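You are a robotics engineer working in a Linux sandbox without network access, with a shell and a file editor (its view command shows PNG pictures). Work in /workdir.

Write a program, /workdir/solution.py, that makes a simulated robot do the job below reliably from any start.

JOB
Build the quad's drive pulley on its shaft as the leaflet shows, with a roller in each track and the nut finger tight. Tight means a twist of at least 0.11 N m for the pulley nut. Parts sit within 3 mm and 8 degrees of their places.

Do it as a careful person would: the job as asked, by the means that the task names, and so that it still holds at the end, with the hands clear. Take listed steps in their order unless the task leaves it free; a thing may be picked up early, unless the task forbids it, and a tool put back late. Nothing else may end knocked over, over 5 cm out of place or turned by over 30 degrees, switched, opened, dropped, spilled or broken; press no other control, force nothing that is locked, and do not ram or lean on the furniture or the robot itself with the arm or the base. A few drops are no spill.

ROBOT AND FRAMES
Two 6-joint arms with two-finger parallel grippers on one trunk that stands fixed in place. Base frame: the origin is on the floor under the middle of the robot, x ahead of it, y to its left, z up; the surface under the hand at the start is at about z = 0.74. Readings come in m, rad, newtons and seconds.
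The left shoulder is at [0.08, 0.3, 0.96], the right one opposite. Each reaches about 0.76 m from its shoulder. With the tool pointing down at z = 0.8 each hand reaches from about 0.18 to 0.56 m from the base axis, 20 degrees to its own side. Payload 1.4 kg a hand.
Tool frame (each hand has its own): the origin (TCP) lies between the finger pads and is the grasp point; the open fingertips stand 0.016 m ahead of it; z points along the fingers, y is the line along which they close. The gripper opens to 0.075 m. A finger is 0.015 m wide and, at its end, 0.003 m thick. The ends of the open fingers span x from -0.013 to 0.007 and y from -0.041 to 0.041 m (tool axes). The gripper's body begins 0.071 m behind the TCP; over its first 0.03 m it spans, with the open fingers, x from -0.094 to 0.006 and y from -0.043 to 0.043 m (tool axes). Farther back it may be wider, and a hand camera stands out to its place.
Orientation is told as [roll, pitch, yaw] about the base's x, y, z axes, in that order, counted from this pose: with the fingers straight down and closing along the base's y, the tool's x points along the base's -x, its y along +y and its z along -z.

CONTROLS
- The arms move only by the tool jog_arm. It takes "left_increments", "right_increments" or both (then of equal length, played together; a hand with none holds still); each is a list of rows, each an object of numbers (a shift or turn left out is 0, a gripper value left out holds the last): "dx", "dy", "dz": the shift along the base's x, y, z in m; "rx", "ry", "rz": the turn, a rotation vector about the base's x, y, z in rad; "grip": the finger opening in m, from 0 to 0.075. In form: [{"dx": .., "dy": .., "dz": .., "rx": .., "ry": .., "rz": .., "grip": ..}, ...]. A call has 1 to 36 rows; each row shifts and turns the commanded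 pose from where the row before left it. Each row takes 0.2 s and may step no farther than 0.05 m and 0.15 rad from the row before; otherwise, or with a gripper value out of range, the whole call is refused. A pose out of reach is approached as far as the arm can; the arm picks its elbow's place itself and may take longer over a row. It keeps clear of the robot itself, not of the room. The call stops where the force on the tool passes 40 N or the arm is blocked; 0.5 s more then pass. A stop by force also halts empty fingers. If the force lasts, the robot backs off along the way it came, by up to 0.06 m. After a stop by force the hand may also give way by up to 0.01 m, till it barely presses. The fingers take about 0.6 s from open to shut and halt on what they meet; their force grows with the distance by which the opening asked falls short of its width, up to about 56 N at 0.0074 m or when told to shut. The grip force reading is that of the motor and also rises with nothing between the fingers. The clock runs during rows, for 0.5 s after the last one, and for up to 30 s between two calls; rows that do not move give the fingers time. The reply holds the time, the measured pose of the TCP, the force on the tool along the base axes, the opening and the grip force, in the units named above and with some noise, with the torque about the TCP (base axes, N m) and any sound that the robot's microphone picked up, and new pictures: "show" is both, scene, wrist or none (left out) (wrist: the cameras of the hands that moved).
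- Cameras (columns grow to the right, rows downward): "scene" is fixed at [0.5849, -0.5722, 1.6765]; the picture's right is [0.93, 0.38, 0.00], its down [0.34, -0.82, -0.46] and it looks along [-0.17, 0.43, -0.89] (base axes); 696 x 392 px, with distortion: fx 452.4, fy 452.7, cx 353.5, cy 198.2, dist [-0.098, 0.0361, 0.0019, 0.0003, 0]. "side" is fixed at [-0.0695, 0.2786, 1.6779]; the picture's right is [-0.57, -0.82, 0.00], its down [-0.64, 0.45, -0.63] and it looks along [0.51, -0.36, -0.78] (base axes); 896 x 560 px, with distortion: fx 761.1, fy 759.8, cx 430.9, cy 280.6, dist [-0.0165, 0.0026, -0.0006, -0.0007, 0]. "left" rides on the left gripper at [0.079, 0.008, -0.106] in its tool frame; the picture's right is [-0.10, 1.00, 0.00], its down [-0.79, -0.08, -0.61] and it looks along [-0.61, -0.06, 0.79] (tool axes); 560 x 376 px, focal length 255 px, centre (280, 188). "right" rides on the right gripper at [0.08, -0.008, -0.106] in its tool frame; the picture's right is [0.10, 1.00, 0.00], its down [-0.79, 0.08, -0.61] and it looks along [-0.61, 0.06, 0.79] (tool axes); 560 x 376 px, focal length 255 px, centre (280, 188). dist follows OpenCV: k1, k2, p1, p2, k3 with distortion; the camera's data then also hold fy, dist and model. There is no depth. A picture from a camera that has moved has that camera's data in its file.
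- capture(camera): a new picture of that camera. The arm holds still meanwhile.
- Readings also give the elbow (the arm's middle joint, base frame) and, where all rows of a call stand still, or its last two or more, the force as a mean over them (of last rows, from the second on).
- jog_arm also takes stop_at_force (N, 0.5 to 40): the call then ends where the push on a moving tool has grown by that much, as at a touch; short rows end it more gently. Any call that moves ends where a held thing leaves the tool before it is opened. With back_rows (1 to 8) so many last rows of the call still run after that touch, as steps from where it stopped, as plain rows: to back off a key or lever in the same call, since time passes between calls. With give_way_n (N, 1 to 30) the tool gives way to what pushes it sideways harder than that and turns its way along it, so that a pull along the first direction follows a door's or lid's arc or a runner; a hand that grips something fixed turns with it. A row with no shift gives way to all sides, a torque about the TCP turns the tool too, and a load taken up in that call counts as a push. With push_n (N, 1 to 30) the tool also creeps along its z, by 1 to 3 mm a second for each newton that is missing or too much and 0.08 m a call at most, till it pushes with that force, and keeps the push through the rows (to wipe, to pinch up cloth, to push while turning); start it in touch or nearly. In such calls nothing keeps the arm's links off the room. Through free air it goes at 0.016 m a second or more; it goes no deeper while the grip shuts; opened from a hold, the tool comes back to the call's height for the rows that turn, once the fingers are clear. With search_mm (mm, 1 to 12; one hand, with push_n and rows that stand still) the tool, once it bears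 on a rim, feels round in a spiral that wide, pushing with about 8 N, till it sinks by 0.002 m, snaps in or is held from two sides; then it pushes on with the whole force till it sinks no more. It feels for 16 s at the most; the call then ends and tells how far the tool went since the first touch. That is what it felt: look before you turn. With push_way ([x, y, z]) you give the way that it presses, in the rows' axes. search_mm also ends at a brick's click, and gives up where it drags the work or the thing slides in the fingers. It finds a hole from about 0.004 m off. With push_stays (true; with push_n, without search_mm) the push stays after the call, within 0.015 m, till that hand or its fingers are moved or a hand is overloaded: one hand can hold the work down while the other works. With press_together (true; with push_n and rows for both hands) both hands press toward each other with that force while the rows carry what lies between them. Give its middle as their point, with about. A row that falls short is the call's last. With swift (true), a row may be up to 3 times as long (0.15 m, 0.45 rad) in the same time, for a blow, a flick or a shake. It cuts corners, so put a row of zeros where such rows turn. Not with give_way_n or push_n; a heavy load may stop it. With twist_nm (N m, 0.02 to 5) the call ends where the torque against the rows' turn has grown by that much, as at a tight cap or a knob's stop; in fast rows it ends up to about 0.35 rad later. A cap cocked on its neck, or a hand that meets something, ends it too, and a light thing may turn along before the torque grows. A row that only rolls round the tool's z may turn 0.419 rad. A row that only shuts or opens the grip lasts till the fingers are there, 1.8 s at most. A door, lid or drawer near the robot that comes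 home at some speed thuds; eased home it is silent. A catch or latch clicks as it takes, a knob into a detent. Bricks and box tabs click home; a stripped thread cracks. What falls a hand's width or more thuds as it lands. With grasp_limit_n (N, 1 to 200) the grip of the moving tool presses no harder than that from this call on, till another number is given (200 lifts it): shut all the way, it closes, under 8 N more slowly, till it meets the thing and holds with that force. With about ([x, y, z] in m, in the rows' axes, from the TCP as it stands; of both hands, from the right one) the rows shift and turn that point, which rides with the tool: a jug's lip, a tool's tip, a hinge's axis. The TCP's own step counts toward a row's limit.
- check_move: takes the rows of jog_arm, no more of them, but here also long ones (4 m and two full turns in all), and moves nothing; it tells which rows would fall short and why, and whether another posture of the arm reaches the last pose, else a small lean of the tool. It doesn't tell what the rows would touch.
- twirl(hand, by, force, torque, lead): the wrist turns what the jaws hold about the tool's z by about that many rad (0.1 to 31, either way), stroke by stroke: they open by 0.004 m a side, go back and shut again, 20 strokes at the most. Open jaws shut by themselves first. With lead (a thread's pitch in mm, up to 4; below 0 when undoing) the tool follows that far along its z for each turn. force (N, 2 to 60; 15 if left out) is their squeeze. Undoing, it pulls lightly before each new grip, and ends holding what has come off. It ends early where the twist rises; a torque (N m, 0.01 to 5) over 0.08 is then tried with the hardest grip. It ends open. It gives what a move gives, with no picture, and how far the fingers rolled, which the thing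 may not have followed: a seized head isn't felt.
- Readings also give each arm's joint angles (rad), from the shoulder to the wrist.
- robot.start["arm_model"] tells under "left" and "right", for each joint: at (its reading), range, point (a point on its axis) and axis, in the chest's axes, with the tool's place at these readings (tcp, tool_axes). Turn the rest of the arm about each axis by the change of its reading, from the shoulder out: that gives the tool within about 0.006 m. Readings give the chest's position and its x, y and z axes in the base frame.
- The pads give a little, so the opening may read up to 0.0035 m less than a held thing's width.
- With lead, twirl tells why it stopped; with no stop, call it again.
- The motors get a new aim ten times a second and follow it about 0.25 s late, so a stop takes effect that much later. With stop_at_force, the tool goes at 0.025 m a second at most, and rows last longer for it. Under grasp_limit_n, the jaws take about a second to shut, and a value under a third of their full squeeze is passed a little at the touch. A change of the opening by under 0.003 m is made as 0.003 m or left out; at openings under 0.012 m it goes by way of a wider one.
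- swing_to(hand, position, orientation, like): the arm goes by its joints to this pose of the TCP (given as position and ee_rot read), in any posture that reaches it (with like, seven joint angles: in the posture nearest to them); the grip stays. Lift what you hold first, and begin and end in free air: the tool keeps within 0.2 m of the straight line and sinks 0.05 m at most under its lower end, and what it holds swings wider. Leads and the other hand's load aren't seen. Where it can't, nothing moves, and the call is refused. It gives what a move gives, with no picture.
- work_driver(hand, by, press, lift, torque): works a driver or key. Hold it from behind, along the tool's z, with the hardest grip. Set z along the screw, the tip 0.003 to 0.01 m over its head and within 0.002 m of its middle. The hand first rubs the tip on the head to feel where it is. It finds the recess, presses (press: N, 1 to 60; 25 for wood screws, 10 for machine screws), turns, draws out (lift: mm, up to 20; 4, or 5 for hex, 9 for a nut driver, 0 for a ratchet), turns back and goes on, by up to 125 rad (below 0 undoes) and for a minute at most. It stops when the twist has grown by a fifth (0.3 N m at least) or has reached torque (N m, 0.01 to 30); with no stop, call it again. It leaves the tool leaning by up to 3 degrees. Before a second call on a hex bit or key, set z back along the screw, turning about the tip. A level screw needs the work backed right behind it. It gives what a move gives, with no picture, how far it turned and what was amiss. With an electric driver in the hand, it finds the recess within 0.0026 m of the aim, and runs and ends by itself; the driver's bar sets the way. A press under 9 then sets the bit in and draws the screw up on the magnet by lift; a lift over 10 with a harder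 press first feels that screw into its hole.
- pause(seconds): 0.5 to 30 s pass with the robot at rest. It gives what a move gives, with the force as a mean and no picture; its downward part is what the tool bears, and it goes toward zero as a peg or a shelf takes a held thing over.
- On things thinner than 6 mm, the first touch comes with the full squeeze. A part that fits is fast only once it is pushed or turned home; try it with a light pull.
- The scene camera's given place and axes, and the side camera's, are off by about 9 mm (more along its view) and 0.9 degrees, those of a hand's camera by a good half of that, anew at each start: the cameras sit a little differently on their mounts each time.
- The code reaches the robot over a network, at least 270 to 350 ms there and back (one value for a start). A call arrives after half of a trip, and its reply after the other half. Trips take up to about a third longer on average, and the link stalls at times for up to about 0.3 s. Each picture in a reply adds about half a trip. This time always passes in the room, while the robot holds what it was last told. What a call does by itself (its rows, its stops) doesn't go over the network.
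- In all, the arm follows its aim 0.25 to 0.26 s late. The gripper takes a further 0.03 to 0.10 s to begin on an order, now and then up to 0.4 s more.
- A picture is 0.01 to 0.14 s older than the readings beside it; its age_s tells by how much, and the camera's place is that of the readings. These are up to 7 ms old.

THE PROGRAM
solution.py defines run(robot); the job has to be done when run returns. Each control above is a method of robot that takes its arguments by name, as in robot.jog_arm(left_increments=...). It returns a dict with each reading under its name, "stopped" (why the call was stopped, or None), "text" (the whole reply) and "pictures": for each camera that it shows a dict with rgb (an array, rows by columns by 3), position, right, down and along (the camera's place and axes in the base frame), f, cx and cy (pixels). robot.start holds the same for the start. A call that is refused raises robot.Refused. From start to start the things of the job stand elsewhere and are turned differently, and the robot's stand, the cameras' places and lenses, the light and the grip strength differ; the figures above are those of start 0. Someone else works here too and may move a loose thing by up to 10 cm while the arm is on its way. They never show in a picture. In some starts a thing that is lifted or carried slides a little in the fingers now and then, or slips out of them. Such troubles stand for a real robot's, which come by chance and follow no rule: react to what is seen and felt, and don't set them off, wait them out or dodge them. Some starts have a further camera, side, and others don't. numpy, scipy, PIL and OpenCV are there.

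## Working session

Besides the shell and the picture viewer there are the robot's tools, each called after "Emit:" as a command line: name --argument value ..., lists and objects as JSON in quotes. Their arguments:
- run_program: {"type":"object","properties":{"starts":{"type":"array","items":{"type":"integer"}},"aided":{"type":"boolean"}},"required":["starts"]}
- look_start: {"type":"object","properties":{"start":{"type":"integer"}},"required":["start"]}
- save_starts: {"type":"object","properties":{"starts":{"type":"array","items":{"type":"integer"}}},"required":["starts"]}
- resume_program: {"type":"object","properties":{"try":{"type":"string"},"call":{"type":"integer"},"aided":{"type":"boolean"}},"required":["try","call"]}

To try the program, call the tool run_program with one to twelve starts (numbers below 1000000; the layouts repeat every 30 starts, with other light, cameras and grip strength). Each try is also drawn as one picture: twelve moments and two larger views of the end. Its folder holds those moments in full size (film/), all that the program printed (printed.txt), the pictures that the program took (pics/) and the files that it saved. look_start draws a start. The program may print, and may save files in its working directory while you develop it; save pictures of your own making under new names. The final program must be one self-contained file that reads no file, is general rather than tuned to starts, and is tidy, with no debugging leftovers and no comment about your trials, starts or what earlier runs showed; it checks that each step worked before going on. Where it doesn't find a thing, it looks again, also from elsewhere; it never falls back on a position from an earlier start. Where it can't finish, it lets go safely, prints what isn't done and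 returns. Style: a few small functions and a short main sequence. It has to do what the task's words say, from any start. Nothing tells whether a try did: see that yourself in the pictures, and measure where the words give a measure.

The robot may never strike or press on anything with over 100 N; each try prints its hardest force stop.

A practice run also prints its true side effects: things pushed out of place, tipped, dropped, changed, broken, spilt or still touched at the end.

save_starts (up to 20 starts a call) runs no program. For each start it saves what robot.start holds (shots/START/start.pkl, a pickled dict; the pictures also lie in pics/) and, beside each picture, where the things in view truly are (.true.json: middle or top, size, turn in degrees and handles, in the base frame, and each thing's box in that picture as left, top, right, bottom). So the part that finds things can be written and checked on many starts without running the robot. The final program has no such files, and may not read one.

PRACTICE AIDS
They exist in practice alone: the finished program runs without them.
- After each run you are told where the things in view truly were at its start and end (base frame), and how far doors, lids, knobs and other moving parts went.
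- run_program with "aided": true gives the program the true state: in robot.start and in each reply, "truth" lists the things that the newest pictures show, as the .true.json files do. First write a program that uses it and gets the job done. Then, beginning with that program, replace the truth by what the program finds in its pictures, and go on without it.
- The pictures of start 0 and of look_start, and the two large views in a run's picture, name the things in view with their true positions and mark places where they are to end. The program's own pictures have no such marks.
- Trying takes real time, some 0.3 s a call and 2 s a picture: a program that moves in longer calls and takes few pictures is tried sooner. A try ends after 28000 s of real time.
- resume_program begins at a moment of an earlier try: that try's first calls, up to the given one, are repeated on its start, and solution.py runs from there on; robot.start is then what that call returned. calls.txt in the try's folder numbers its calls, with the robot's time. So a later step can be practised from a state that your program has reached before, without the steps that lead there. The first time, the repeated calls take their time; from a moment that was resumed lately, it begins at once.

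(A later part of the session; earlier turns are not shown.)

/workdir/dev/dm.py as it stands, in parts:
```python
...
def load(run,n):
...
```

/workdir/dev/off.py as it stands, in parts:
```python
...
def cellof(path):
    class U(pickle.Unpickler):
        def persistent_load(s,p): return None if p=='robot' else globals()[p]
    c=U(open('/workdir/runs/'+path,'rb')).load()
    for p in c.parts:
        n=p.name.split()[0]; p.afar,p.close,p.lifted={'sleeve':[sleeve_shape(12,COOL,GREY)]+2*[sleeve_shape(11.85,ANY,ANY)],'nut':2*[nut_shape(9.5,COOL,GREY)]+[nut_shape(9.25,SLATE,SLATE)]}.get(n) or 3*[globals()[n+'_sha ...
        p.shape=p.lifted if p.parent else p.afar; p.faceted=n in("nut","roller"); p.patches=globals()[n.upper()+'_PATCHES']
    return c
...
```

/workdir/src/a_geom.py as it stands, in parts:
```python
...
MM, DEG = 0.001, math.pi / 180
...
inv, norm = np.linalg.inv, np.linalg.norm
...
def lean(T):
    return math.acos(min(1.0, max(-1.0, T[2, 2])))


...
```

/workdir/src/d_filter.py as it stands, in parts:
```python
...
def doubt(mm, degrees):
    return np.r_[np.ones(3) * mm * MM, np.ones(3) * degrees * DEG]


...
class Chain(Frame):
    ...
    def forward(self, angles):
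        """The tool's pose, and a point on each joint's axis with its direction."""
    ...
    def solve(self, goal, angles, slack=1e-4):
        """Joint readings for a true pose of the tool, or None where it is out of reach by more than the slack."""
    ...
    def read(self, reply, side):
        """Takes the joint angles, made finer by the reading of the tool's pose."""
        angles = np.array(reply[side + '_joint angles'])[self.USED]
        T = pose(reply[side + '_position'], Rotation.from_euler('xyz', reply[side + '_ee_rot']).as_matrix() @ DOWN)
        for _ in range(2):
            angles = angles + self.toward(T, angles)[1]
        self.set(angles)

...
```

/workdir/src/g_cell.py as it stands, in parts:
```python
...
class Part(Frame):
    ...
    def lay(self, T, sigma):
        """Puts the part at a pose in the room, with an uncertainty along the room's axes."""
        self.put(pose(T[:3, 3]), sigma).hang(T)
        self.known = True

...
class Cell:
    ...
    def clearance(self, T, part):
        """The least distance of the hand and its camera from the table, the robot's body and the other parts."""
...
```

Emit:
run_program --starts '[69,76,78,74,75,82,89,73,67,84,80,63]' --aided true

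```text
start 69: the program ran to its end; ended at 1217 s after 766 calls; force stops 0; side effects: none; picture: runs/045_start69/film.png
truly, at the start (base frame, m): finned sheave middle [0.531, 0.203, 0.755], turned -110.0 degrees; pulley sleeve middle [0.473, 0.388, 0.76], turned 88.0 degrees; sliding sheave middle [0.638, 0.053, 0.759], turned 5.0 degrees; roller weight middle [0.455, -0.131, 0.757], turned 0.0 degrees; roller weight middle [0.455, -0.175, 0.757], turned 0.0 degrees; roller weight middle [0.455, -0.219, 0.757], turned 0.0 degrees; roller weight middle [0.499, -0.131, 0.757], turned 0.0 degrees; roller weight middle [0.499, -0.175, 0.757], turned 0.0 degrees; roller weight middle [0.499, -0.219, 0.757], turned 0.0 degrees; ramp plate middle [0.628, -0.134, 0.752], turned -102.0 degrees; pulley washer middle [0.468, -0.297, 0.758], turned -90.0 degrees; pulley nut middle [0.467, -0.337, 0.757], turned -88.0 degrees
truly, at the end (base frame, m): finned sheave middle [0.498, 0.0, 0.777], turned -131.0 degrees; pulley sleeve middle [0.498, 0.0, 0.812], turned -60.0 degrees; sliding sheave middle [0.497, 0.0, 0.811], turned 103.0 degrees; roller weight middle [0.478, -0.018, 0.815], turned 42.0 degrees; roller weight middle [0.472, 0.008, 0.815], turned 164.0 degrees; roller weight middle [0.492, 0.025, 0.815], turned 103.0 degrees; roller weight middle [0.516, 0.018, 0.815], turned 43.0 degrees; roller weight middle [0.523, -0.007, 0.815], turned -17.0 degrees; roller weight middle [0.504, -0.026, 0.815], turned -77.0 degrees; ramp plate middle [0.498, 0.0, 0.83], turned -137.0 degrees; pulley washer middle [0.498, 0.0, 0.845], turned -28.0 degrees; pulley nut middle [0.498, 0.0, 0.852], turned -91.0 degrees
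Starting over, since the sliding sheave has slipped out.
The pulley is built and its nut is tight.

start 76: the program ran to its end; ended at 1364 s after 848 calls; force stops 0; side effects: none; picture: runs/045_start76/film.png
truly, at the start (base frame, m): finned sheave middle [0.37, 0.206, 0.755], turned 146.0 degrees; pulley sleeve middle [0.609, 0.33, 0.76], turned -104.0 degrees; sliding sheave middle [0.56, 0.176, 0.759], turned 175.0 degrees; roller weight middle [0.455, -0.131, 0.757], turned 0.0 degrees; roller weight middle [0.455, -0.175, 0.757], turned 0.0 degrees; roller weight middle [0.455, -0.219, 0.757], turned 0.0 degrees; roller weight middle [0.499, -0.131, 0.757], turned 0.0 degrees; roller weight middle [0.499, -0.175, 0.757], turned 0.0 degrees; roller weight middle [0.499, -0.219, 0.757], turned 0.0 degrees; ramp plate middle [0.704, -0.051, 0.752], turned -63.0 degrees; pulley washer middle [0.468, -0.297, 0.758], turned -90.0 degrees; pulley nut middle [0.468, -0.353, 0.761], turned -90.0 degrees
truly, at the end (base frame, m): finned sheave middle [0.498, 0.0, 0.777], turned 132.0 degrees; pulley sleeve middle [0.499, 0.0, 0.812], turned -163.0 degrees; sliding sheave middle [0.499, 0.0, 0.811], turned -81.0 degrees; roller weight middle [0.475, 0.01, 0.815], turned 159.0 degrees; roller weight middle [0.479, -0.016, 0.815], turned -140.0 degrees; roller weight middle [0.495, 0.026, 0.815], turned 99.0 degrees; roller weight middle [0.519, 0.016, 0.815], turned 39.0 degrees; roller weight middle [0.502, -0.026, 0.815], turned -81.0 degrees; roller weight middle [0.524, -0.009, 0.815], turned -21.0 degrees; ramp plate middle [0.499, 0.0, 0.83], turned -81.0 degrees; pulley washer middle [0.499, 0.0, 0.845], turned -29.0 degrees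; pulley nut middle [0.498, 0.0, 0.852], turned -29.0 degrees
The pulley is built and its nut is tight.

start 78: the program ran to its end; ended at 1210 s after 750 calls; force stops 0; side effects: none; picture: runs/045_start78/film.png
truly, at the start (base frame, m): finned sheave middle [0.376, 0.176, 0.755], turned 18.0 degrees; pulley sleeve middle [0.469, 0.287, 0.76], turned 40.0 degrees; sliding sheave middle [0.637, 0.262, 0.759], turned -83.0 degrees; roller weight middle [0.455, -0.081, 0.757], turned 0.0 degrees; roller weight middle [0.455, -0.125, 0.757], turned 0.0 degrees; roller weight middle [0.455, -0.169, 0.757], turned 0.0 degrees; roller weight middle [0.499, -0.081, 0.757], turned 0.0 degrees; roller weight middle [0.499, -0.125, 0.757], turned 0.0 degrees; roller weight middle [0.499, -0.169, 0.757], turned 0.0 degrees; ramp plate middle [0.622, 0.05, 0.752], turned 171.0 degrees; pulley washer middle [0.468, -0.247, 0.758], turned -90.0 degrees; pulley nut middle [0.468, -0.303, 0.761], turned -90.0 degrees
truly, at the end (base frame, m): finned sheave middle [0.498, 0.05, 0.777], turned 11.0 degrees; pulley sleeve middle [0.498, 0.05, 0.812], turned 38.0 degrees; sliding sheave middle [0.498, 0.05, 0.811], turned 145.0 degrees; roller weight middle [0.475, 0.065, 0.815], turned 145.0 degrees; roller weight middle [0.52, 0.061, 0.815], turned 25.0 degrees; roller weight middle [0.474, 0.038, 0.815], turned 25.0 degrees; roller weight middle [0.499, 0.077, 0.815], turned 85.0 degrees; roller weight middle [0.518, 0.035, 0.815], turned -34.0 degrees; roller weight middle [0.495, 0.024, 0.815], turned -95.0 degrees; ramp plate middle [0.498, 0.05, 0.83], turned 145.0 degrees; pulley washer middle [0.497, 0.05, 0.845], turned -51.0 degrees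; pulley nut middle [0.498, 0.05, 0.852], turned -16.0 degrees
The pulley is built and its nut is tight.

start 74: the program ran to its end; ended at 1281 s after 768 calls; force stops 0; side effects: none; picture: runs/045_start74/film.png
truly, at the start (base frame, m): finned sheave middle [0.436, 0.087, 0.755], turned -109.0 degrees; pulley sleeve middle [0.682, -0.117, 0.76], turned 114.0 degrees; sliding sheave middle [0.566, 0.298, 0.759], turned -69.0 degrees; roller weight middle [0.505, -0.231, 0.757], turned 0.0 degrees; roller weight middle [0.505, -0.275, 0.757], turned 0.0 degrees; roller weight middle [0.505, -0.319, 0.757], turned 0.0 degrees; roller weight middle [0.549, -0.231, 0.757], turned 0.0 degrees; roller weight middle [0.549, -0.275, 0.757], turned 0.0 degrees; roller weight middle [0.549, -0.319, 0.757], turned 0.0 degrees; ramp plate middle [0.742, -0.309, 0.752], turned 151.0 degrees; pulley washer middle [0.518, -0.397, 0.758], turned -90.0 degrees; pulley nut middle [0.518, -0.453, 0.761], turned -90.0 degrees
truly, at the end (base frame, m): finned sheave middle [0.548, -0.101, 0.777], turned -126.0 degrees; pulley sleeve middle [0.548, -0.1, 0.812], turned 160.0 degrees; sliding sheave middle [0.548, -0.099, 0.811], turned 137.0 degrees; roller weight middle [0.542, -0.125, 0.815], turned -103.0 degrees; roller weight middle [0.573, -0.092, 0.815], turned 17.0 degrees; roller weight middle [0.523, -0.107, 0.815], turned -164.0 degrees; roller weight middle [0.554, -0.073, 0.815], turned -103.0 degrees; roller weight middle [0.529, -0.081, 0.815], turned 137.0 degrees; roller weight middle [0.567, -0.117, 0.815], turned -43.0 degrees; ramp plate middle [0.548, -0.1, 0.83], turned 137.0 degrees; pulley washer middle [0.548, -0.1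, 0.845], turned -41.0 degrees; pulley nut middle [0.548, -0.1, 0.852], turned -30.0 degrees
Starting over, since the sleeve has been moved.
The pulley is built and its nut is tight.

start 75: the program ran to its end; ended at 1360 s after 855 calls; force stops 0; side effects: none; picture: runs/045_start75/film.png
truly, at the start (base frame, m): finned sheave middle [0.444, 0.232, 0.755], turned 92.0 degrees; pulley sleeve middle [0.48, 0.073, 0.76], turned -13.0 degrees; sliding sheave middle [0.431, -0.065, 0.759], turned 40.0 degrees; roller weight middle [0.505, -0.181, 0.757], turned 0.0 degrees; roller weight middle [0.505, -0.225, 0.757], turned 0.0 degrees; roller weight middle [0.505, -0.269, 0.757], turned 0.0 degrees; roller weight middle [0.549, -0.181, 0.757], turned 0.0 degrees; roller weight middle [0.549, -0.225, 0.757], turned 0.0 degrees; roller weight middle [0.549, -0.269, 0.757], turned 0.0 degrees; ramp plate middle [0.745, -0.216, 0.752], turned -33.0 degrees; pulley washer middle [0.518, -0.347, 0.758], turned -90.0 degrees; pulley nut middle [0.518, -0.403, 0.761], turned -90.0 degrees
truly, at the end (base frame, m): finned sheave middle [0.548, -0.05, 0.777], turned 72.0 degrees; pulley sleeve middle [0.548, -0.05, 0.812], turned 38.0 degrees; sliding sheave middle [0.548, -0.05, 0.811], turned -144.0 degrees; roller weight middle [0.546, -0.024, 0.815], turned -84.0 degrees; roller weight middle [0.525, -0.04, 0.815], turned 155.0 degrees; roller weight middle [0.527, -0.066, 0.815], turned 36.0 degrees; roller weight middle [0.569, -0.035, 0.815], turned -144.0 degrees; roller weight middle [0.572, -0.062, 0.815], turned 156.0 degrees; roller weight middle [0.55, -0.077, 0.815], turned -84.0 degrees; ramp plate middle [0.548,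 -0.05, 0.83], turned -24.0 degrees; pulley washer middle [0.548, -0.049, 0.845], turned -54.0 degrees; pulley nut middle [0.548, -0.05, 0.852], turned -30.0 degrees
The pulley is built and its nut is tight.

start 82: the program ran to its end; ended at 1520 s after 948 calls; force stops 0; side effects: none; picture: runs/045_start82/film.png
truly, at the start (base frame, m): finned sheave middle [0.39, 0.091, 0.755], turned 177.0 degrees; pulley sleeve middle [0.545, 0.126, 0.76], turned -116.0 degrees; sliding sheave middle [0.676, 0.032, 0.759], turned 73.0 degrees; roller weight middle [0.505, -0.181, 0.757], turned 0.0 degrees; roller weight middle [0.505, -0.225, 0.757], turned 0.0 degrees; roller weight middle [0.505, -0.269, 0.757], turned 0.0 degrees; roller weight middle [0.549, -0.181, 0.757], turned 0.0 degrees; roller weight middle [0.549, -0.225, 0.757], turned 0.0 degrees; roller weight middle [0.549, -0.269, 0.757], turned 0.0 degrees; ramp plate middle [0.363, -0.049, 0.752], turned 166.0 degrees; pulley washer middle [0.518, -0.347, 0.758], turned -90.0 degrees; pulley nut middle [0.518, -0.403, 0.761], turned -90.0 degrees
truly, at the end (base frame, m): finned sheave middle [0.548, -0.05, 0.777], turned -178.0 degrees; pulley sleeve middle [0.548, -0.05, 0.812], turned -95.0 degrees; sliding sheave middle [0.548, -0.051, 0.811], turned -33.0 degrees; roller weight middle [0.525, -0.062, 0.815], turned 27.0 degrees; roller weight middle [0.569, -0.065, 0.815], turned -33.0 degrees; roller weight middle [0.546, -0.077, 0.815], turned -93.0 degrees; roller weight middle [0.526, -0.037, 0.815], turned 147.0 degrees; roller weight middle [0.55, -0.025, 0.815], turned 87.0 degrees; roller weight middle [0.571, -0.039, 0.815], turned 27.0 degrees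; ramp plate middle [0.548, -0.051, 0.83], turned -153.0 degrees; pulley washer middle [0.548, -0.049, 0.845], turned -53.0 degrees; pulley nut middle [0.548, -0.05, 0.852], turned -31.0 degrees
Starting over, since the sliding sheave has been moved.
Starting over, since the sliding sheave has shifted in the fingers.
The pulley is built and its nut is tight.

start 89: the program ran to its end; ended at 1402 s after 903 calls; force stops 0; side effects: none; picture: runs/045_start89/film.png
truly, at the start (base frame, m): finned sheave middle [0.489, 0.256, 0.755], turned 64.0 degrees; pulley sleeve middle [0.544, 0.119, 0.76], turned -37.0 degrees; sliding sheave middle [0.655, -0.161, 0.759], turned -22.0 degrees; roller weight middle [0.505, -0.181, 0.757], turned 0.0 degrees; roller weight middle [0.505, -0.225, 0.757], turned 0.0 degrees; roller weight middle [0.505, -0.269, 0.757], turned 0.0 degrees; roller weight middle [0.549, -0.181, 0.757], turned 0.0 degrees; roller weight middle [0.549, -0.225, 0.757], turned 0.0 degrees; roller weight middle [0.549, -0.269, 0.757], turned 0.0 degrees; ramp plate middle [0.73, -0.342, 0.752], turned -140.0 degrees; pulley washer middle [0.518, -0.347, 0.758], turned -90.0 degrees; pulley nut middle [0.518, -0.403, 0.761], turned -90.0 degrees
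truly, at the end (base frame, m): finned sheave middle [0.548, -0.05, 0.777], turned 35.0 degrees; pulley sleeve middle [0.548, -0.05, 0.812], turned -94.0 degrees; sliding sheave middle [0.548, -0.05, 0.811], turned 101.0 degrees; roller weight middle [0.528, -0.067, 0.815], turned -138.0 degrees; roller weight middle [0.524, -0.041, 0.815], turned 161.0 degrees; roller weight middle [0.542, -0.024, 0.815], turned -79.0 degrees; roller weight middle [0.567, -0.033, 0.815], turned 41.0 degrees; roller weight middle [0.572, -0.059, 0.815], turned -19.0 degrees; roller weight middle [0.553, -0.075, 0.815], turned -79.0 degrees; ramp plate middle [0.548, -0.05, 0.83], turned -139.0 degrees; pulley washer middle [0.548, -0.049, 0.845], turned -53.0 degrees; pulley nut middle [0.548, -0.05, 0.852], turned -29.0 degrees
Starting over, since the finned sheave has been moved.
The pulley is built and its nut is tight.

start 73: the program ran to its end; ended at 1355 s after 890 calls; force stops 0; side effects: none; picture: runs/045_start73/film.png
truly, at the start (base frame, m): finned sheave middle [0.438, 0.253, 0.755], turned -161.0 degrees; pulley sleeve middle [0.531, 0.141, 0.76], turned -132.0 degrees; sliding sheave middle [0.653, 0.12, 0.759], turned -105.0 degrees; roller weight middle [0.505, -0.181, 0.757], turned 0.0 degrees; roller weight middle [0.505, -0.225, 0.757], turned 0.0 degrees; roller weight middle [0.505, -0.269, 0.757], turned 0.0 degrees; roller weight middle [0.549, -0.181, 0.757], turned 0.0 degrees; roller weight middle [0.549, -0.225, 0.757], turned 0.0 degrees; roller weight middle [0.549, -0.269, 0.757], turned 0.0 degrees; ramp plate middle [0.385, -0.049, 0.752], turned 67.0 degrees; pulley washer middle [0.518, -0.347, 0.758],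 turned -90.0 degrees; pulley nut middle [0.518, -0.403, 0.761], turned -90.0 degrees
truly, at the end (base frame, m): finned sheave middle [0.548, -0.05, 0.777], turned 177.0 degrees; pulley sleeve middle [0.549, -0.05, 0.812], turned -122.0 degrees; sliding sheave middle [0.549, -0.05, 0.811], turned 144.0 degrees; roller weight middle [0.57, -0.065, 0.815], turned -35.0 degrees; roller weight middle [0.546, -0.076, 0.815], turned -96.0 degrees; roller weight middle [0.524, -0.061, 0.815], turned -156.0 degrees; roller weight middle [0.551, -0.024, 0.815], turned 84.0 degrees; roller weight middle [0.528, -0.034, 0.815], turned 144.0 degrees; roller weight middle [0.572, -0.039, 0.815], turned 24.0 degrees; ramp plate middle [0.548, -0.05, 0.83], turned 24.0 degrees; pulley washer middle [0.548, -0.05, 0.845], turned -38.0 degrees; pulley nut middle [0.548, -0.05, 0.852], turned -30.0 degrees
The pulley is built and its nut is tight.

start 67: the program ran to its end; ended at 1225 s after 739 calls; force stops 0; side effects: none; picture: runs/045_start67/film.png
truly, at the start (base frame, m): finned sheave middle [0.433, 0.385, 0.755], turned -130.0 degrees; pulley sleeve middle [0.59, 0.4, 0.76], turned 38.0 degrees; sliding sheave middle [0.51, 0.221, 0.759], turned -111.0 degrees; roller weight middle [0.455, -0.081, 0.757], turned 0.0 degrees; roller weight middle [0.455, -0.125, 0.757], turned 0.0 degrees; roller weight middle [0.455, -0.169, 0.757], turned 0.0 degrees; roller weight middle [0.499, -0.081, 0.757], turned 0.0 degrees; roller weight middle [0.499, -0.125, 0.757], turned 0.0 degrees; roller weight middle [0.499, -0.169, 0.757], turned 0.0 degrees; ramp plate middle [0.616, -0.089, 0.752], turned 178.0 degrees; pulley washer middle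 [0.468, -0.247, 0.758], turned -90.0 degrees; pulley nut middle [0.469, -0.304, 0.761], turned -85.0 degrees
truly, at the end (base frame, m): finned sheave middle [0.498, 0.05, 0.777], turned -173.0 degrees; pulley sleeve middle [0.499, 0.05, 0.812], turned -34.0 degrees; sliding sheave middle [0.499, 0.05, 0.811], turned 29.0 degrees; roller weight middle [0.476, 0.037, 0.815], turned -151.0 degrees; roller weight middle [0.498, 0.023, 0.815], turned -91.0 degrees; roller weight middle [0.476, 0.064, 0.815], turned -30.0 degrees; roller weight middle [0.499, 0.076, 0.815], turned 89.0 degrees; roller weight middle [0.522, 0.036, 0.815], turned 150.0 degrees; roller weight middle [0.521, 0.062, 0.815], turned 31.0 degrees; ramp plate middle [0.498, 0.05, 0.83], turned 150.0 degrees; pulley washer middle [0.499, 0.05, 0.845], turned -52.0 degrees; pulley nut middle [0.498, 0.05, 0.852], turned -13.0 degrees
The pulley is built and its nut is tight.

start 84: the program ran to its end; ended at 1271 s after 774 calls; force stops 0; side effects: none; picture: runs/045_start84/film.png
truly, at the start (base frame, m): finned sheave middle [0.491, 0.257, 0.755], turned -94.0 degrees; pulley sleeve middle [0.397, 0.066, 0.76], turned 150.0 degrees; sliding sheave middle [0.461, 0.404, 0.759], turned -84.0 degrees; roller weight middle [0.455, -0.031, 0.757], turned 0.0 degrees; roller weight middle [0.455, -0.075, 0.757], turned 0.0 degrees; roller weight middle [0.455, -0.119, 0.757], turned 0.0 degrees; roller weight middle [0.499, -0.031, 0.757], turned 0.0 degrees; roller weight middle [0.499, -0.075, 0.757], turned 0.0 degrees; roller weight middle [0.499, -0.119, 0.757], turned 0.0 degrees; ramp plate middle [0.603, -0.143, 0.752], turned 74.0 degrees; pulley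 washer middle [0.468, -0.197, 0.758], turned -90.0 degrees; pulley nut middle [0.46, -0.235, 0.756], turned -93.0 degrees
truly, at the end (base frame, m): finned sheave middle [0.499, 0.1, 0.777], turned -118.0 degrees; pulley sleeve middle [0.498, 0.1, 0.812], turned 86.0 degrees; sliding sheave middle [0.498, 0.1, 0.811], turned -16.0 degrees; roller weight middle [0.517, 0.118, 0.815], turned 45.0 degrees; roller weight middle [0.473, 0.107, 0.815], turned 164.0 degrees; roller weight middle [0.479, 0.081, 0.815], turned -136.0 degrees; roller weight middle [0.504, 0.075, 0.815], turned -76.0 degrees; roller weight middle [0.524, 0.093, 0.815], turned -15.0 degrees; roller weight middle [0.492, 0.125, 0.815], turned 104.0 degrees; ramp plate middle [0.498, 0.1, 0.83], turned 104.0 degrees; pulley washer middle [0.498, 0.1, 0.845], turned -60.0 degrees; pulley nut middle [0.498, 0.1, 0.852], turned -89.0 degrees
The pulley is built and its nut is tight.

start 80: the program ran to its end; ended at 880 s after 607 calls; force stops 0; side effects: none; picture: runs/045_start80/film.png
truly, at the start (base frame, m): finned sheave middle [0.374, 0.155, 0.755], turned -116.0 degrees; pulley sleeve middle [0.545, 0.179, 0.76], turned -122.0 degrees; sliding sheave middle [0.491, 0.406, 0.759], turned -146.0 degrees; roller weight middle [0.505, -0.081, 0.757], turned 0.0 degrees; roller weight middle [0.505, -0.125, 0.757], turned 0.0 degrees; roller weight middle [0.505, -0.169, 0.757], turned 0.0 degrees; roller weight middle [0.549, -0.081, 0.757], turned 0.0 degrees; roller weight middle [0.549, -0.125, 0.757], turned 0.0 degrees; roller weight middle [0.549, -0.169, 0.757], turned 0.0 degrees; ramp plate middle [0.397, -0.002, 0.752], turned -12.0 degrees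; pulley washer middle [0.518, -0.247, 0.758], turned -90.0 degrees; pulley nut middle [0.519, -0.287, 0.757], turned -102.0 degrees
truly, at the end (base frame, m): finned sheave middle [0.548, 0.05, 0.777], turned -122.0 degrees; pulley sleeve middle [0.548, 0.05, 0.812], turned -97.0 degrees; sliding sheave middle [0.547, 0.05, 0.811], turned 94.0 degrees; roller weight middle [0.572, 0.038, 0.815], turned 154.0 degrees; roller weight middle [0.549, 0.024, 0.815], turned -86.0 degrees; roller weight middle [0.526, 0.035, 0.815], turned -146.0 degrees; roller weight middle [0.545, 0.075, 0.815], turned 94.0 degrees; roller weight middle [0.524, 0.061, 0.815], turned 153.0 degrees; roller weight middle [0.569, 0.065, 0.815], turned 34.0 degrees; ramp plate middle [0.538, -0.047, 0.762], turned -40.0 degrees; pulley washer middle [0.518, -0.247, 0.758], turned -90.0 degrees; pulley nut middle [0.519, -0.287, 0.757], turned -102.0 degrees
Starting over, since the ramp plate has slipped out.
Starting over, since the ramp plate has been moved.
Starting over, since the ramp plate has been moved.
Starting over, since the ramp plate has been moved.
Starting over, since the ramp plate has been moved.
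Stopped, since the ramp plate could not be fitted. Not done: ramp plate, washer, nut, tightening the nut

start 63: the program ran to its end; ended at 1213 s after 764 calls; force stops 0; side effects: none; picture: runs/045_start63/film.png
truly, at the start (base frame, m): finned sheave middle [0.415, 0.244, 0.755], turned -78.0 degrees; pulley sleeve middle [0.528, 0.213, 0.76], turned -10.0 degrees; sliding sheave middle [0.629, 0.261, 0.759], turned 177.0 degrees; roller weight middle [0.455, -0.081, 0.757], turned 0.0 degrees; roller weight middle [0.455, -0.125, 0.757], turned 0.0 degrees; roller weight middle [0.455, -0.169, 0.757], turned 0.0 degrees; roller weight middle [0.499, -0.081, 0.757], turned 0.0 degrees; roller weight middle [0.499, -0.125, 0.757], turned 0.0 degrees; roller weight middle [0.499, -0.169, 0.757], turned 0.0 degrees; ramp plate middle [0.356, -0.016, 0.752], turned 157.0 degrees; pulley washer middle [0.468, -0.247, 0.758], turned -90.0 degrees; pulley nut middle [0.474, -0.286, 0.757], turned -87.0 degrees
truly, at the end (base frame, m): finned sheave middle [0.498, 0.05, 0.777], turned -98.0 degrees; pulley sleeve middle [0.498, 0.05, 0.812], turned 26.0 degrees; sliding sheave middle [0.498, 0.05, 0.811], turned 35.0 degrees; roller weight middle [0.474, 0.061, 0.815], turned 156.0 degrees; roller weight middle [0.5, 0.024, 0.815], turned -85.0 degrees; roller weight middle [0.477, 0.035, 0.815], turned -144.0 degrees; roller weight middle [0.519, 0.064, 0.815], turned 35.0 degrees; roller weight middle [0.521, 0.039, 0.815], turned -25.0 degrees; roller weight middle [0.495, 0.075, 0.815], turned 95.0 degrees; ramp plate middle [0.498, 0.05, 0.83], turned 155.0 degrees; pulley washer middle [0.497, 0.05, 0.845], turned -7.0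 degrees; pulley nut middle [0.498, 0.05, 0.852], turned 46.0 degrees
The pulley is built and its nut is tight.
```

```bash
cd /workdir; dev/sm '045_start*'; cat dev/lc; grep -n -A400 "SAVED ramp" runs/045_start80/log.txt | cut -c1-230 | head -75
```

```text
start63 fin slew1 sliw8 rol rol rol rol rol2 rol ramw1 wasw1 nut2w4 end
start67 fin sle sli rol2 rol rol rol rol rol ram wasw5 nut2w4 end
start69 fin sle sli rol rol rol rol rol2 rol2 ram wasw2 nutw1 end 
     [sli] TROUBLE the sliding sheave has slipped out bring/travel 
     [sli] MOVED sliding sheave [625.0 58.0 759.0] tilt 0 from [638.0 53.0 759.0]
start73 fin sle sli rol2 rol2 rol rol rol rol ram was nutw1 end
start74 fin sle sli2w7 rol rol rol rol rol rol ram wasw1 nutw1 end 
     [sle] MOVED pulley sleeve [645.0 -179.0 760.0] tilt 0 from [682.0 -117.0 760.0] 
     [sle] TROUBLE the sleeve has been moved build/take
start75 fin sle sli rol rol rol rol rol rol ram was nutw1 end
start76 fin slew1 sli rol rol rol rol rol rol ram wasw1 nutw1 end
start78 fin sle sli rol2 rol rol rol rol rol2 ram wasw1 nutw1 end 
     477 682s l take/travel d[-1.7 4.1 -85.3]..stopped in row 3 (left hand): the arm was blocked (hand on something outside); the command
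start80 fin sle sli rol rol3 rol rol rol rol ram end 
     [ram] TROUBLE the ramp plate has slipped out bring/travel 
     [ram] MOVED ramp plate [537.0 -47.0 762.0] tilt 4 from [397.0 -2.0 752.0] 
     [ram] TROUBLE the ramp plate has been moved build/take 
     [ram] TROUBLE the ramp plate has been moved build/take 
     [ram] TROUBLE the ramp plate has been moved build/take 
     [ram] TROUBLE the ramp plate has been moved build/take 
     [ram] TROUBLE the ramp plate could not be fitted build
start82 fin slew1 sli rol2 rol2 rol rol2 rol2 rol ram wasw1 nutw1 end 
     [sli] MOVED sliding sheave [694.0 -48.0 759.0] tilt 0 from [676.0 32.0 759.0] 
     [sli] TROUBLE the sliding sheave has been moved build/take 
     [sli] TROUBLE the sliding sheave has shifted in the fingers take/watch
start84 fin sle sli rol2 rol2 rol2 rol rol2 rol2 ramw1 was nutw1 end
start89 fin slew1 sli rol rol2 rol rol rol rol2 ramw1 was nutw1 end 
     [fin] MOVED finned sheave [564.0 257.0 755.0] tilt 0 from [489.0 256.0 755.0] 
     [fin] TROUBLE the finned sheave has been moved build/take
#!/bin/bash
# lc RUN from to(lines) : compact log
f=$(ls -d /workdir/runs/$1 2>/dev/null || ls -d /workdir/runs/$1*)/log.txt
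sed -n "/$2/,\$p" $f | grep -v '^    \|Traceback\|^  File' | sed -E 's/_r\///; s/insert\///; s/^([0-9]+) [0-9]+s /\1 /; s/lag\[([^ ]*) ([^ ]*) ([^ ]*) [^]]*\]/L[\1 \2 \3]/; s/ (fin|sle) -?[0-9.]+ \|//g; s/ Tz-?0.0[0-9]//; s/-0\.0\b/0/g; s/\b0\.0\b/0/g' | sed -n "${3:-1,60}p" | cut -c1-200
516:SAVED ramp plate 491
517-492 698s r inspect/travel d[-104.6 -26.2 -32.4]rz6 lag[-0.1 -2.5 0.1 0.4 0.1 -0.3] Fz1 Tz0.01 g21.1/0 
518-493 700s r inspect/travel d[-0.1 2.6 -33.0] lag[-1.7 0.7 3.7 0.3 -0.1 0.0] Fz-0 Tz0.06 g21.1/0 
519-  v113 c494 build/inspect: sha 0.31[553.3 47.0] | fin 0.28 | ram 0.41 [400.7 -5.4 740.0] l0.1 y17.7 err[3.7 -3.4 0.5] t0 y-12.0
520-PLAN ramp plate [400.7 -5.4 740.0] left [30.0 -41.9 -56.1]
521-495 703s r park/travel d[-0.1 -0.1 28.6] lag[-2.1 -1.9 -6.8 -0.6 0.7 -0.0] Fz-2 Tz0.05 g21.1/0 
522-496 706s r park/travel d[-113.7 -310.8 107.4]rz-41 lag[1.3 0.4 3.2 -0.3 -0.5 0.1] Fz-3 Tz-0.07 g21.1/0 
523-497 709s l take/travel d[132.4 -326.4 -106.2]rz-42 lag[-3.0 3.5 1.0 -0.2 0.6 0.2] Fz-2 Tz0.08 g47.5/0 
524-498 711s l take/travel d[3.1 -3.5 -84.9] lag[2.1 -4.7 1.2 -0.1 -0.0 -0.2] Fz-2 Tz0.03 g47.5/0 
525-  v114 c499 build/take: sha 0.31[553.0 47.3] | fin 0.16 | sle 0.30 | sli 0.22 y-116.5 err[5.5 -3.0 0.1] t0 y94.0 | ram 0.40 [400.4 -4.9 739.4] l0.1 y17.6 err[3.4 -2.9 -0.1] t0 y-12.0
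526-500 713s l take/travel d[-2.0 2.8 -27.0] lag[-0.6 -0.4 1.0 0.3 0.2 -0.1] Fz1 Tz0.00 g47.5/0 
527-  v115 c501 build/take: sha 0.26[553.1 47.3] | fin 0.32 | sle 0.19 | ram 0.38 [400.6 -4.9 739.3] l0.2 y17.6 err[3.7 -2.9 -0.2] t0 y-12.0
528-502 716s l take/travel d[0.9 0.4 -13.0] lag[-0.2 -1.5 1.0 -0.3 -0.5 -0.2] Fz3 Tz-0.01 g47.5/0 
529-  v116 c503 build/take: sha 0.25[553.1 47.2] | fin 0.40 | ram 0.38 [400.7 -5.0 739.3] l0.2 y17.6 err[3.7 -3.0 -0.2] t0 y-12.0
530-504 718s l take/settle d[0.2 1.0 -4.1] lag[-1.8 0.9 -1.7 0.2 0.2 -0.1] Fz1 Tz0.03 g47.5/0 
531-505 719s l take/settle d[1.8 -0.9 1.7] lag[-0.3 -0.3 -0.4 0.1 -0.0 -0.1] Fz-1 Tz0.06 g47.5/0 
532-506 721s l build/take d[0.0 0.0 0.0] lag[1.1 -1.1 1.0 -0.1 -0.3 -0.1] Fz2 Tz0.00 g25.1/55 
533-507 722s l take/settle d[0.0 -0.0 25.1] lag[-5.0 5.7 -11.3 1.2 1.5 -0.1] Fz-5 Tz0.01 g25.1/55 ramp[-158.3 -45.8 12.9] 2.0 
534-508 724s l take/settle d[5.0 -5.7 11.2] lag[-1.2 1.7 -1.5 0.2 0.4 -0.1] Fz-3 Tz0.01 g25.1/55 ramp[-153.9 -50.5 22.8] 0.6 
535-  v117 c509 take/watch: sha 0.28[553.1 47.3] | fin 0.32 | sle 0.17 | ram 0.32 [-153.7 -50.8 22.3] l0.7 y17.4 err[3.5 -2.6 -0.2] t1 y-12.0
536-510 727s l bring/travel d[-0.1 0.1 126.4] lag[3.5 -2.7 0.1 -0.3 -0.3 -0.1] Fz-4 Tz-0.01 g25.1/55 ramp[-149.8 -53.9 149.5] 0.3 
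537-TROUBLE the ramp plate has slipped out bring/travel
538-512 730s l build/free_hands d[0.0 0.0 0.0] lag[4.0 -3.6 15.4 -2.0 -1.3 0.6] Fz0 Tz-0.01 g12.1/0 ramp[-52.4 -93.8 164.7] 2.4 
539-513 732s l build/free_hands d[-0.4 0.3 29.8] lag[-0.4 -0.2 -1.1 0.3 0.3 -0.2] Fz-0 Tz0.00 g12.1/0 
540-514 735s l park/travel d[-230.0 368.2 35.2]rz66 lag[3.8 -1.9 0.6 0.1 -0.4 0.2] Fz1 Tz0.08 g12.1/0 
541-515 739s r inspect/travel d[206.2 270.9 -104.1]rz30 lag[1.2 -0.7 2.6 0.4 -0.2 -0.4] Fz2 Tz-0.06 g21.1/0 
542-516 740s r inspect/travel d[-1.1 0.6 -35.3] lag[-0.7 1.4 1.9 0.3 -0.2 0.1] Fz2 Tz0.00 g21.1/0 
543-MOVED ramp plate [537.0 -47.0 762.0] tilt 4 from [397.0 -2.0 752.0]
544-518 743s r inspect/travel d[-0.1 -0.1 30.6] lag[-1.7 -0.0 -6.6 -0.5 0.7 0.0] Fz-1 Tz0.02 g21.1/0 
545-519 744s r inspect/travel d[2.1 -40.2 34.1]rz-4 lag[1.4 1.9 -0.4 -0.2 -0.0 0.4] Fz0 Tz-0.03 g21.1/0 
546-521 747s r inspect/travel d[51.0 7.4 -27.1]rz28 lag[-1.1 -1.5 4.6 0.3 -0.3 -0.1] Fz-2 Tz-0.08 g21.1/0 
547-522 749s r inspect/travel d[1.3 1.5 -39.8] lag[0.9 1.7 1.2 0.1 -0.4 0.0] Fz-1 Tz0.07 g21.1/0 
548-524 752s r inspect/travel d[-0.2 -0.1 33.9] lag[-1.2 1.1 -0.9 -0.1 0.2 0.2] Fz-2 Tz0.02 g21.1/0 
549-525 754s r inspect/travel d[-23.3 27.7 1.0]rz-57 lag[1.6 -1.7 0.1 0.6 0.2 0.2] Fz1 Tz0.07 g21.1/0 
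550-526 755s r inspect/travel d[-1.5 1.8 -35.2] lag[1.1 -1.1 -0.9 0.0 -0.3 -0.1] Fz0 Tz0.02 g21.1/0 
551-  v118 c527 build/inspect: sha 0.30[553.2 47.2] | fin 0.52 | sle 0.33 | sli 0.42 y-116.5 err[5.5 -3.1 0.1] t0 y94.0 | ram 0.20 [548.0 -48.1 740.3] l0.1 y107.4 err[11.0 -1.2 -9.2] t4 y-40.0
552-PLAN ramp plate [548.0 -48.1 740.3] right [45.0 27.3 43.4]
553-528 758s r take/travel d[-0.2 -0.1 36.3] lag[-1.9 -0.7 -7.2 -0.5 0.7 -0.1] Fz-2 Tz0.06 g21.1/0 
554-529 760s r take/travel d[33.0 11.3 5.3]rz29 lag[-0.8 3.0 2.2 -0.1 -0.0 -0.2] Fz-0 Tz-0.08 g21.1/0 
555-530 762s r take/travel d[1.4 -3.1 -87.1] lag[3.0 1.6 7.6 0.6 -0.6 -0.2] Fz2 Tz-0.02 g48.2/0 
556-  v119 c531 build/take: fin 0.20 | sle 0.15 | sli 0.13 y-116.5 err[5.5 -3.1 0.1] t0 y94.0 | ram 0.14 [548.1 -47.0 743.0] l0.2 y107.2 err[11.1 -0.0 -6.5] t4 y-40.0
557-532 764s r take/travel d[-1.1 -0.5 -33.3] lag[-3.3 0.0 -2.3 0.0 0.4 0.2] Fz2 Tz0.04 g48.2/0 
558-  v120 c533 build/take: sha 0.16[553.1 47.2] | fin 0.34 | ram(NO) 0.07 [548.2 -47.0 743.1] l0.1 y107.2 err[11.2 -0.0 -6.4] t4 y-40.0
559-534 767s r take/travel d[2.3 1.1 -10.1] lag[-1.3 -0.7 -1.8 -0.0 0.1 0.2] Fz2 Tz0.00 g48.2/0 
560-  v121 c535 build/take: sha 0.20[553.1 47.2] | fin 0.23 | sli 0.14 y-116.5 err[5.5 -3.1 0.1] t0 y94.0 | ram(NO) 0.05 [548.2 -47.0 743.1] l0.1 y107.2 err[10.3 -0.0 -6.4] t4 y-40.0
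561-TROUBLE the ramp plate has been moved build/take
562-536 770s r build/free_hands d[0.0 0.0 0.0] lag[-0.4 -0.2 -0.9 0.1 -0.0 0.3] Fz1 Tz-0.01 g60.3/0 
563-537 771s r build/free_hands d[-0.1 -0.0 30.1] lag[-1.8 0.7 -5.2 -0.4 0.5 -0.2] Fz-2 Tz0.06 g60.3/0 
564-538 773s r inspect/travel d[-0.3 -0.2 98.3] lag[1.5 -2.2 0.3 0.1 -0.1 -0.1] Fz-2 Tz0.02 g60.3/0 
565-539 774s r inspect/travel d[-68.9 -34.7 28.7] lag[0.9 0.5 4.4 -0.1 -0.5 0.3] Fz-3 Tz0.02 g60.3/0 
566-541 777s r inspect/travel d[2.0 -9.9 -4.5] lag[-2.0 2.7 -3.9 -0.1 0.4 -0.0] Fz-3 Tz0.04 g60.3/0 
567-543 781s r inspect/travel d[57.1 4.4 -24.2]rz28 lag[0.9 -1.1 4.6 0.2 -0.2 -0.2] Fz1 Tz-0.07 g60.3/0 
568-544 782s r inspect/travel d[-0.7 1.1 -39.7] lag[0.2 -0.2 -0.2 0.2 -0.2 -0.2] Fz1 Tz-0.01 g60.3/0 
569-546 785s r inspect/travel d[-0.2 -0.1 35.3] lag[-0.3 1.4 -1.1 -0.2 0.1 0.3] Fz-3 Tz-0.03 g60.3/0 
570-547 787s r inspect/travel d[-22.6 27.4 1.3]rz-57 lag[3.0 -4.7 0.7 0.5 -0.1 0.0] Fz-3 Tz0.02 g60.3/0 
571-548 789s r inspect/travel d[-2.8 4.8 -35.9] lag[-0.6 2.2 4.0 0.3 -0.1 0.1] Fz0 Tz0.03 g60.3/0 
572-  v122 c549 build/inspect: sha 0.30[553.2 47.1] | fin 0.54 | sle 0.32 | sli 0.42 y-116.6 err[5.6 -3.2 0.0] t0 y94.0 | ram 0.20 [547.7 -48.4 740.3] l0.0 y107.4 err[9.7 -1.4 -9.2] t4 y-40.0
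573-PLAN ramp plate [547.7 -48.4 740.3] right [40.0 42.3 58.4]
574-550 792s r take/travel d[-0.2 -0.1 31.7] lag[-2.5 -0.7 -8.4 -0.4 0.8 0.2] Fz-3 Tz0.02 g60.3/0 
575-551 794s r take/travel d[36.5 6.8 6.8]rz44 lag[-0.2 2.3 -0.3 0.2 -0.0 -0.5] Fz-1 Tz-0.03 g60.3/0 
576-552 796s r take/travel d[0.9 -2.3 -83.9] lag[0.9 2.2 7.0 0.2 -0.5 0.5] Fz-1 Tz0.06 g49.5/0 
577-  v123 c553 build/take: sha 0.17[553.2 47.1] | fin 0.18 | sli 0.19 y-116.6 err[5.6 -3.1 0.0] t0 y94.0 | ram 0.12 [547.9 -47.2 742.6] l0.0 y107.5 err[9.9 -0.2 -6.9] t4 y-40.0
578-554 798s r take/travel d[-0.2 1.7 -31.9] lag[0.2 -1.6 -1.3 0.1 0.1 0.0] Fz2 Tz0.05 g49.5/0 
579-  v124 c555 build/take: sha 0.15[553.2 47.1] | fin 0.27 | ram(NO) 0.09 [547.9 -47.2 742.6] l0.0 y107.6 err[9.9 -0.2 -6.9] t4 y-40.0
580-556 801s r take/travel d[-0.2 0.8 -11.2] lag[1.6 1.1 1.7 0.3 -0.2 0.2] Fz1 Tz0.03 g49.5/0 
581-  v125 c557 build/take: sha 0.15[553.2 47.1] | fin 0.33 | ram(NO) 0.07 [547.9 -47.2 742.6] l0.0 y107.6 err[9.9 -0.2 -6.9] t4 y-40.0
582-TROUBLE the ramp plate has been moved build/take
583-558 803s r build/free_hands d[0.0 0.0 0.0] lag[1.7 0.8 1.6 -0.0 -0.3 -0.1] Fz2 Tz0.00 g61.6/0 
584-559 804s r build/free_hands d[-0.1 -0.0 30.1] lag[-2.9 -1.5 -8.8 -0.5 0.8 0.1] Fz-2 Tz0.05 g61.6/0 
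585-560 806s r inspect/travel d[-0.3 -0.2 99.4] lag[1.4 0.2 1.0 0.1 -0.1 -0.0] Fz-2 Tz0.03 g61.6/0 
586-561 808s r inspect/travel d[-71.0 -35.0 28.0]rz-14 lag[0.4 -0.5 8.1 0.3 -1.0 0.1] Fz1 Tz0.03 g61.6/0 
587-563 811s r inspect/travel d[2.7 -11.3 -7.8] lag[-1.4 1.8 -0.3 -0.0 -0.0 0.1] Fz-2 Tz-0.04 g61.6/0 
588-565 814s r inspect/travel d[56.5 8.7 -27.1]rz29 lag[-0.3 0.8 -0.1 -0.2 0.2 -0.3] Fz-3 Tz-0.03 g61.6/0 
589-566 815s r inspect/travel d[0.5 -0.8 -35.0] lag[1.1 1.5 2.3 -0.2 -0.3 0.0] Fz1 Tz-0.02 g61.6/0 
590-568 818s r inspect/travel d[-0.2 -0.1 33.1] lag[-1.2 -1.4 -5.3 -0.2 0.4 0.1] Fz0 Tz-0.04 g61.6/0 
```

```bash
cd /workdir; dev/vs 045_start80 None 2 0.6 118 119 120 121; dev/lc 045_start78 'SAVED ramp' 1,22; grep -n "blocked" runs/045_start78/log.txt | cut -c1-500
```

```text
SAVED ramp plate 472
473 r park/travel d[-137.4 -354.6 38.6]rz-28 L[1.4 1.2 5.6] Fz-1 Tz-0.10 g21.5/0 
474 l inspect/travel d[247.2 -250.2 -76.1]rz-24 L[-1.4 5.3 0.7] Fz-1 g46.6/0 
  v111 c475 build/inspect: sli 0.53 y-62.0 err[-15.0 13.0 0.2] t0 y147.0 | ram 0.36 [606.4 65.9 739.9] l0.1 y82.6 err[-15.6 15.9 0.4] t0 y171.0
PLAN ramp plate [606.4 65.9 739.9] left [35.0 -53.2 -77.8]
476 l take/travel d[75.5 -27.1 -18.6]rz-30 L[3.0 -4.3 1.1] Fz-0 g46.6/0 
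477 l take/travel d[-1.7 4.1 -85.3] L[0 0 0] Fz-2 g46.6/0 stopped in row 3 (left hand): the arm was blocked (hand on something outside); the commanded pose is now the measured one
  v112 c478 build/take: sha 0.00[484.0 62.2] | ram 0.33 [608.1 65.0 739.9] l0.2 y82.5 err[-13.9 15.0 0.4] t0 y171.0
479 l take/travel d[15.8 -7.8 18.5] L[4.0 -2.3 12.6] Fz1 g46.6/0 
  v113 c480 build/take: ram 0.37 [608.2 64.9 739.8] l0.2 y82.3 err[-13.8 14.9 0.3] t0 y171.0
481 l take/travel d[-5.2 2.5 -27.3] L[2.1 -1.4 8.5] Fz-1 g46.6/0 
  v114 c482 build/take: sha 0.00[484.0 62.2] | ram 0.33 [608.2 64.6 739.5] l0.3 y82.3 err[-13.8 14.7 0] t0 y171.0
483 l take/settle d[-1.2 1.3 -10.5] L[-0.5 1.0 -2.9] Fz1 g46.6/0 
484 l take/settle d[0.5 -1.0 2.9] L[-0.6 0.1 -1.7] Fz-0 g46.6/0 
485 l take/settle d[0.5 -0.1 1.7] L[0.9 -0.7 1.2] Fz1 g46.6/0 
486 l take/settle d[-0.9 0.7 -1.2] L[-0.7 0.5 -2.5] Fz-1 g46.6/0 
487 l build/take d[0 0 0] L[0.6 -0.3 0.2] Fz0 g24.9/58 
488 l take/settle d[-0.3 0.1 25.0] L[-9.6 3.3 -21.6] Fz-3 g24.9/58 ramp[112.9 6.6 3.8] 2.8 
489 l take/settle d[9.5 -3.3 21.6] L[2.4 0.4 4.5] Fz-1 g24.9/59 ramp[127.2 2.9 28.9] 0.2 
  v115 c490 take/watch: ram 0.32 [127.2 2.2 29.5] l0.6 y82.5 err[-12.8 15.4 1.0] t0 y171.0
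491 l bring/travel d[-5.1 1.8 118.0] L[-0.2 -0.2 6.7] Fz-4 g24.9/58 ramp[125.5 2.7 154.0] 1.7 
492 l bring/travel d[-81.3 83.6 -8.3]rz-13 L[-1.6 -0.3 -7.2] Fz-0 g24.9/58 ramp[35.9 83.1 141.4] 1.2 
502:477 682s l take/travel d[-1.7 4.1 -85.3] lag[0.0 0.0 0.0 -0.0 0.0 -0.0] Fz-2 Tz0.03 g46.6/0 stopped in row 3 (left hand): the arm was blocked (hand on something outside); the commanded pose is now the measured one
```

View /workdir/tmp/a.png

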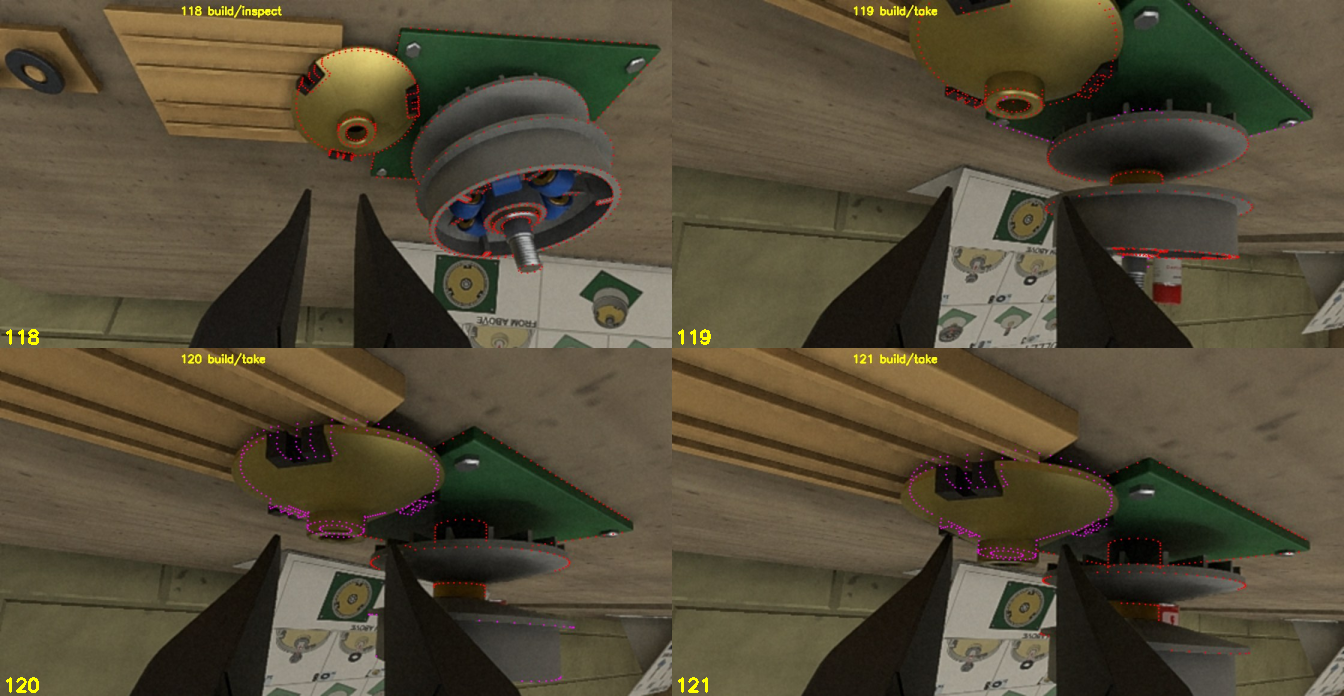

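```bash
cd /workdir; dev/vs 045_start78 None 2 0.6 111 112 113 114; cp tmp/a.png tmp/b.png; python - <<'E'
exec(open('/workdir/dev/off.py').read())
c=cellof('045_start78/cell_472.pkl')
for n in (111,112,113,114):
    d=pickle.load(open(f'/workdir/runs/045_start78/d{n:03d}.pkl','rb')); H=d['cam']@inv(c.arms[1].camera.local)
    c.ramp.lay(d['T'],doubt(1,1))
    a=c.arms[1]; q=a.chain.solve(H,a.home,.01)
    print(n,H[:3,3]*1000,lean(H)/DEG,c.clearance(H,c.ramp)*1000,q/DEG, a.chain.forward(q)[1][2:4]*1000)
E
grep -h "blocked" runs/04[12]_*/log.txt | cut -c1-250; sed -n '476,479p' runs/045_start78/calls.txt | cut -c1-400
```

```text
111 [525.7  97.4 922.1] 154.34519531991126 55.06099168111914 [24.3 40.2 63.2 45.6 87.6 -0.7] [[ 233.6  221.4 1161.6]
 [ 463.4  117.4 1163.1]]
112 [587.9  77.2 772. ] 149.2969607014763 1.2631545671660318 [ 20.5  66.2  50.5  33.1  69.1 -29.9] [[ 305.2  208.4 1066.5]
 [ 535.5  122.4 1009.9]]
113 [610.9  66.6 802.7] 143.42973646329855 20.926324058399434 [ 20.7  63.5  51.   28.1  69.2 -29.4] [[ 299.9  209.4 1077.8]
 [ 531.7  121.9 1030.6]]
114 [606.5  67.7 783. ] 144.4070106579507 15.839333484460795 [ 20.7  64.9  52.4  26.4  69.2 -29.4] [[ 302.5  208.2 1071.9]
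 [ 531.8  121.4 1012.7]]
35 59s l bring/travel d[-14.7 7.3 123.8] lag[0.0 0.0 0.0 -0.0 0.0 -0.0] Fz-2 Tz-0.02 g29.1/58 finn[115.1 32.8 135.4] 2.0 stopped in row 6 (left hand): the arm was blocked; the commanded pose is now the measured one
476 680.3 s jog_arm
477 682.2 s jog_arm
478 683.2 s jog_arm
479 684.6 s jog_arm
```

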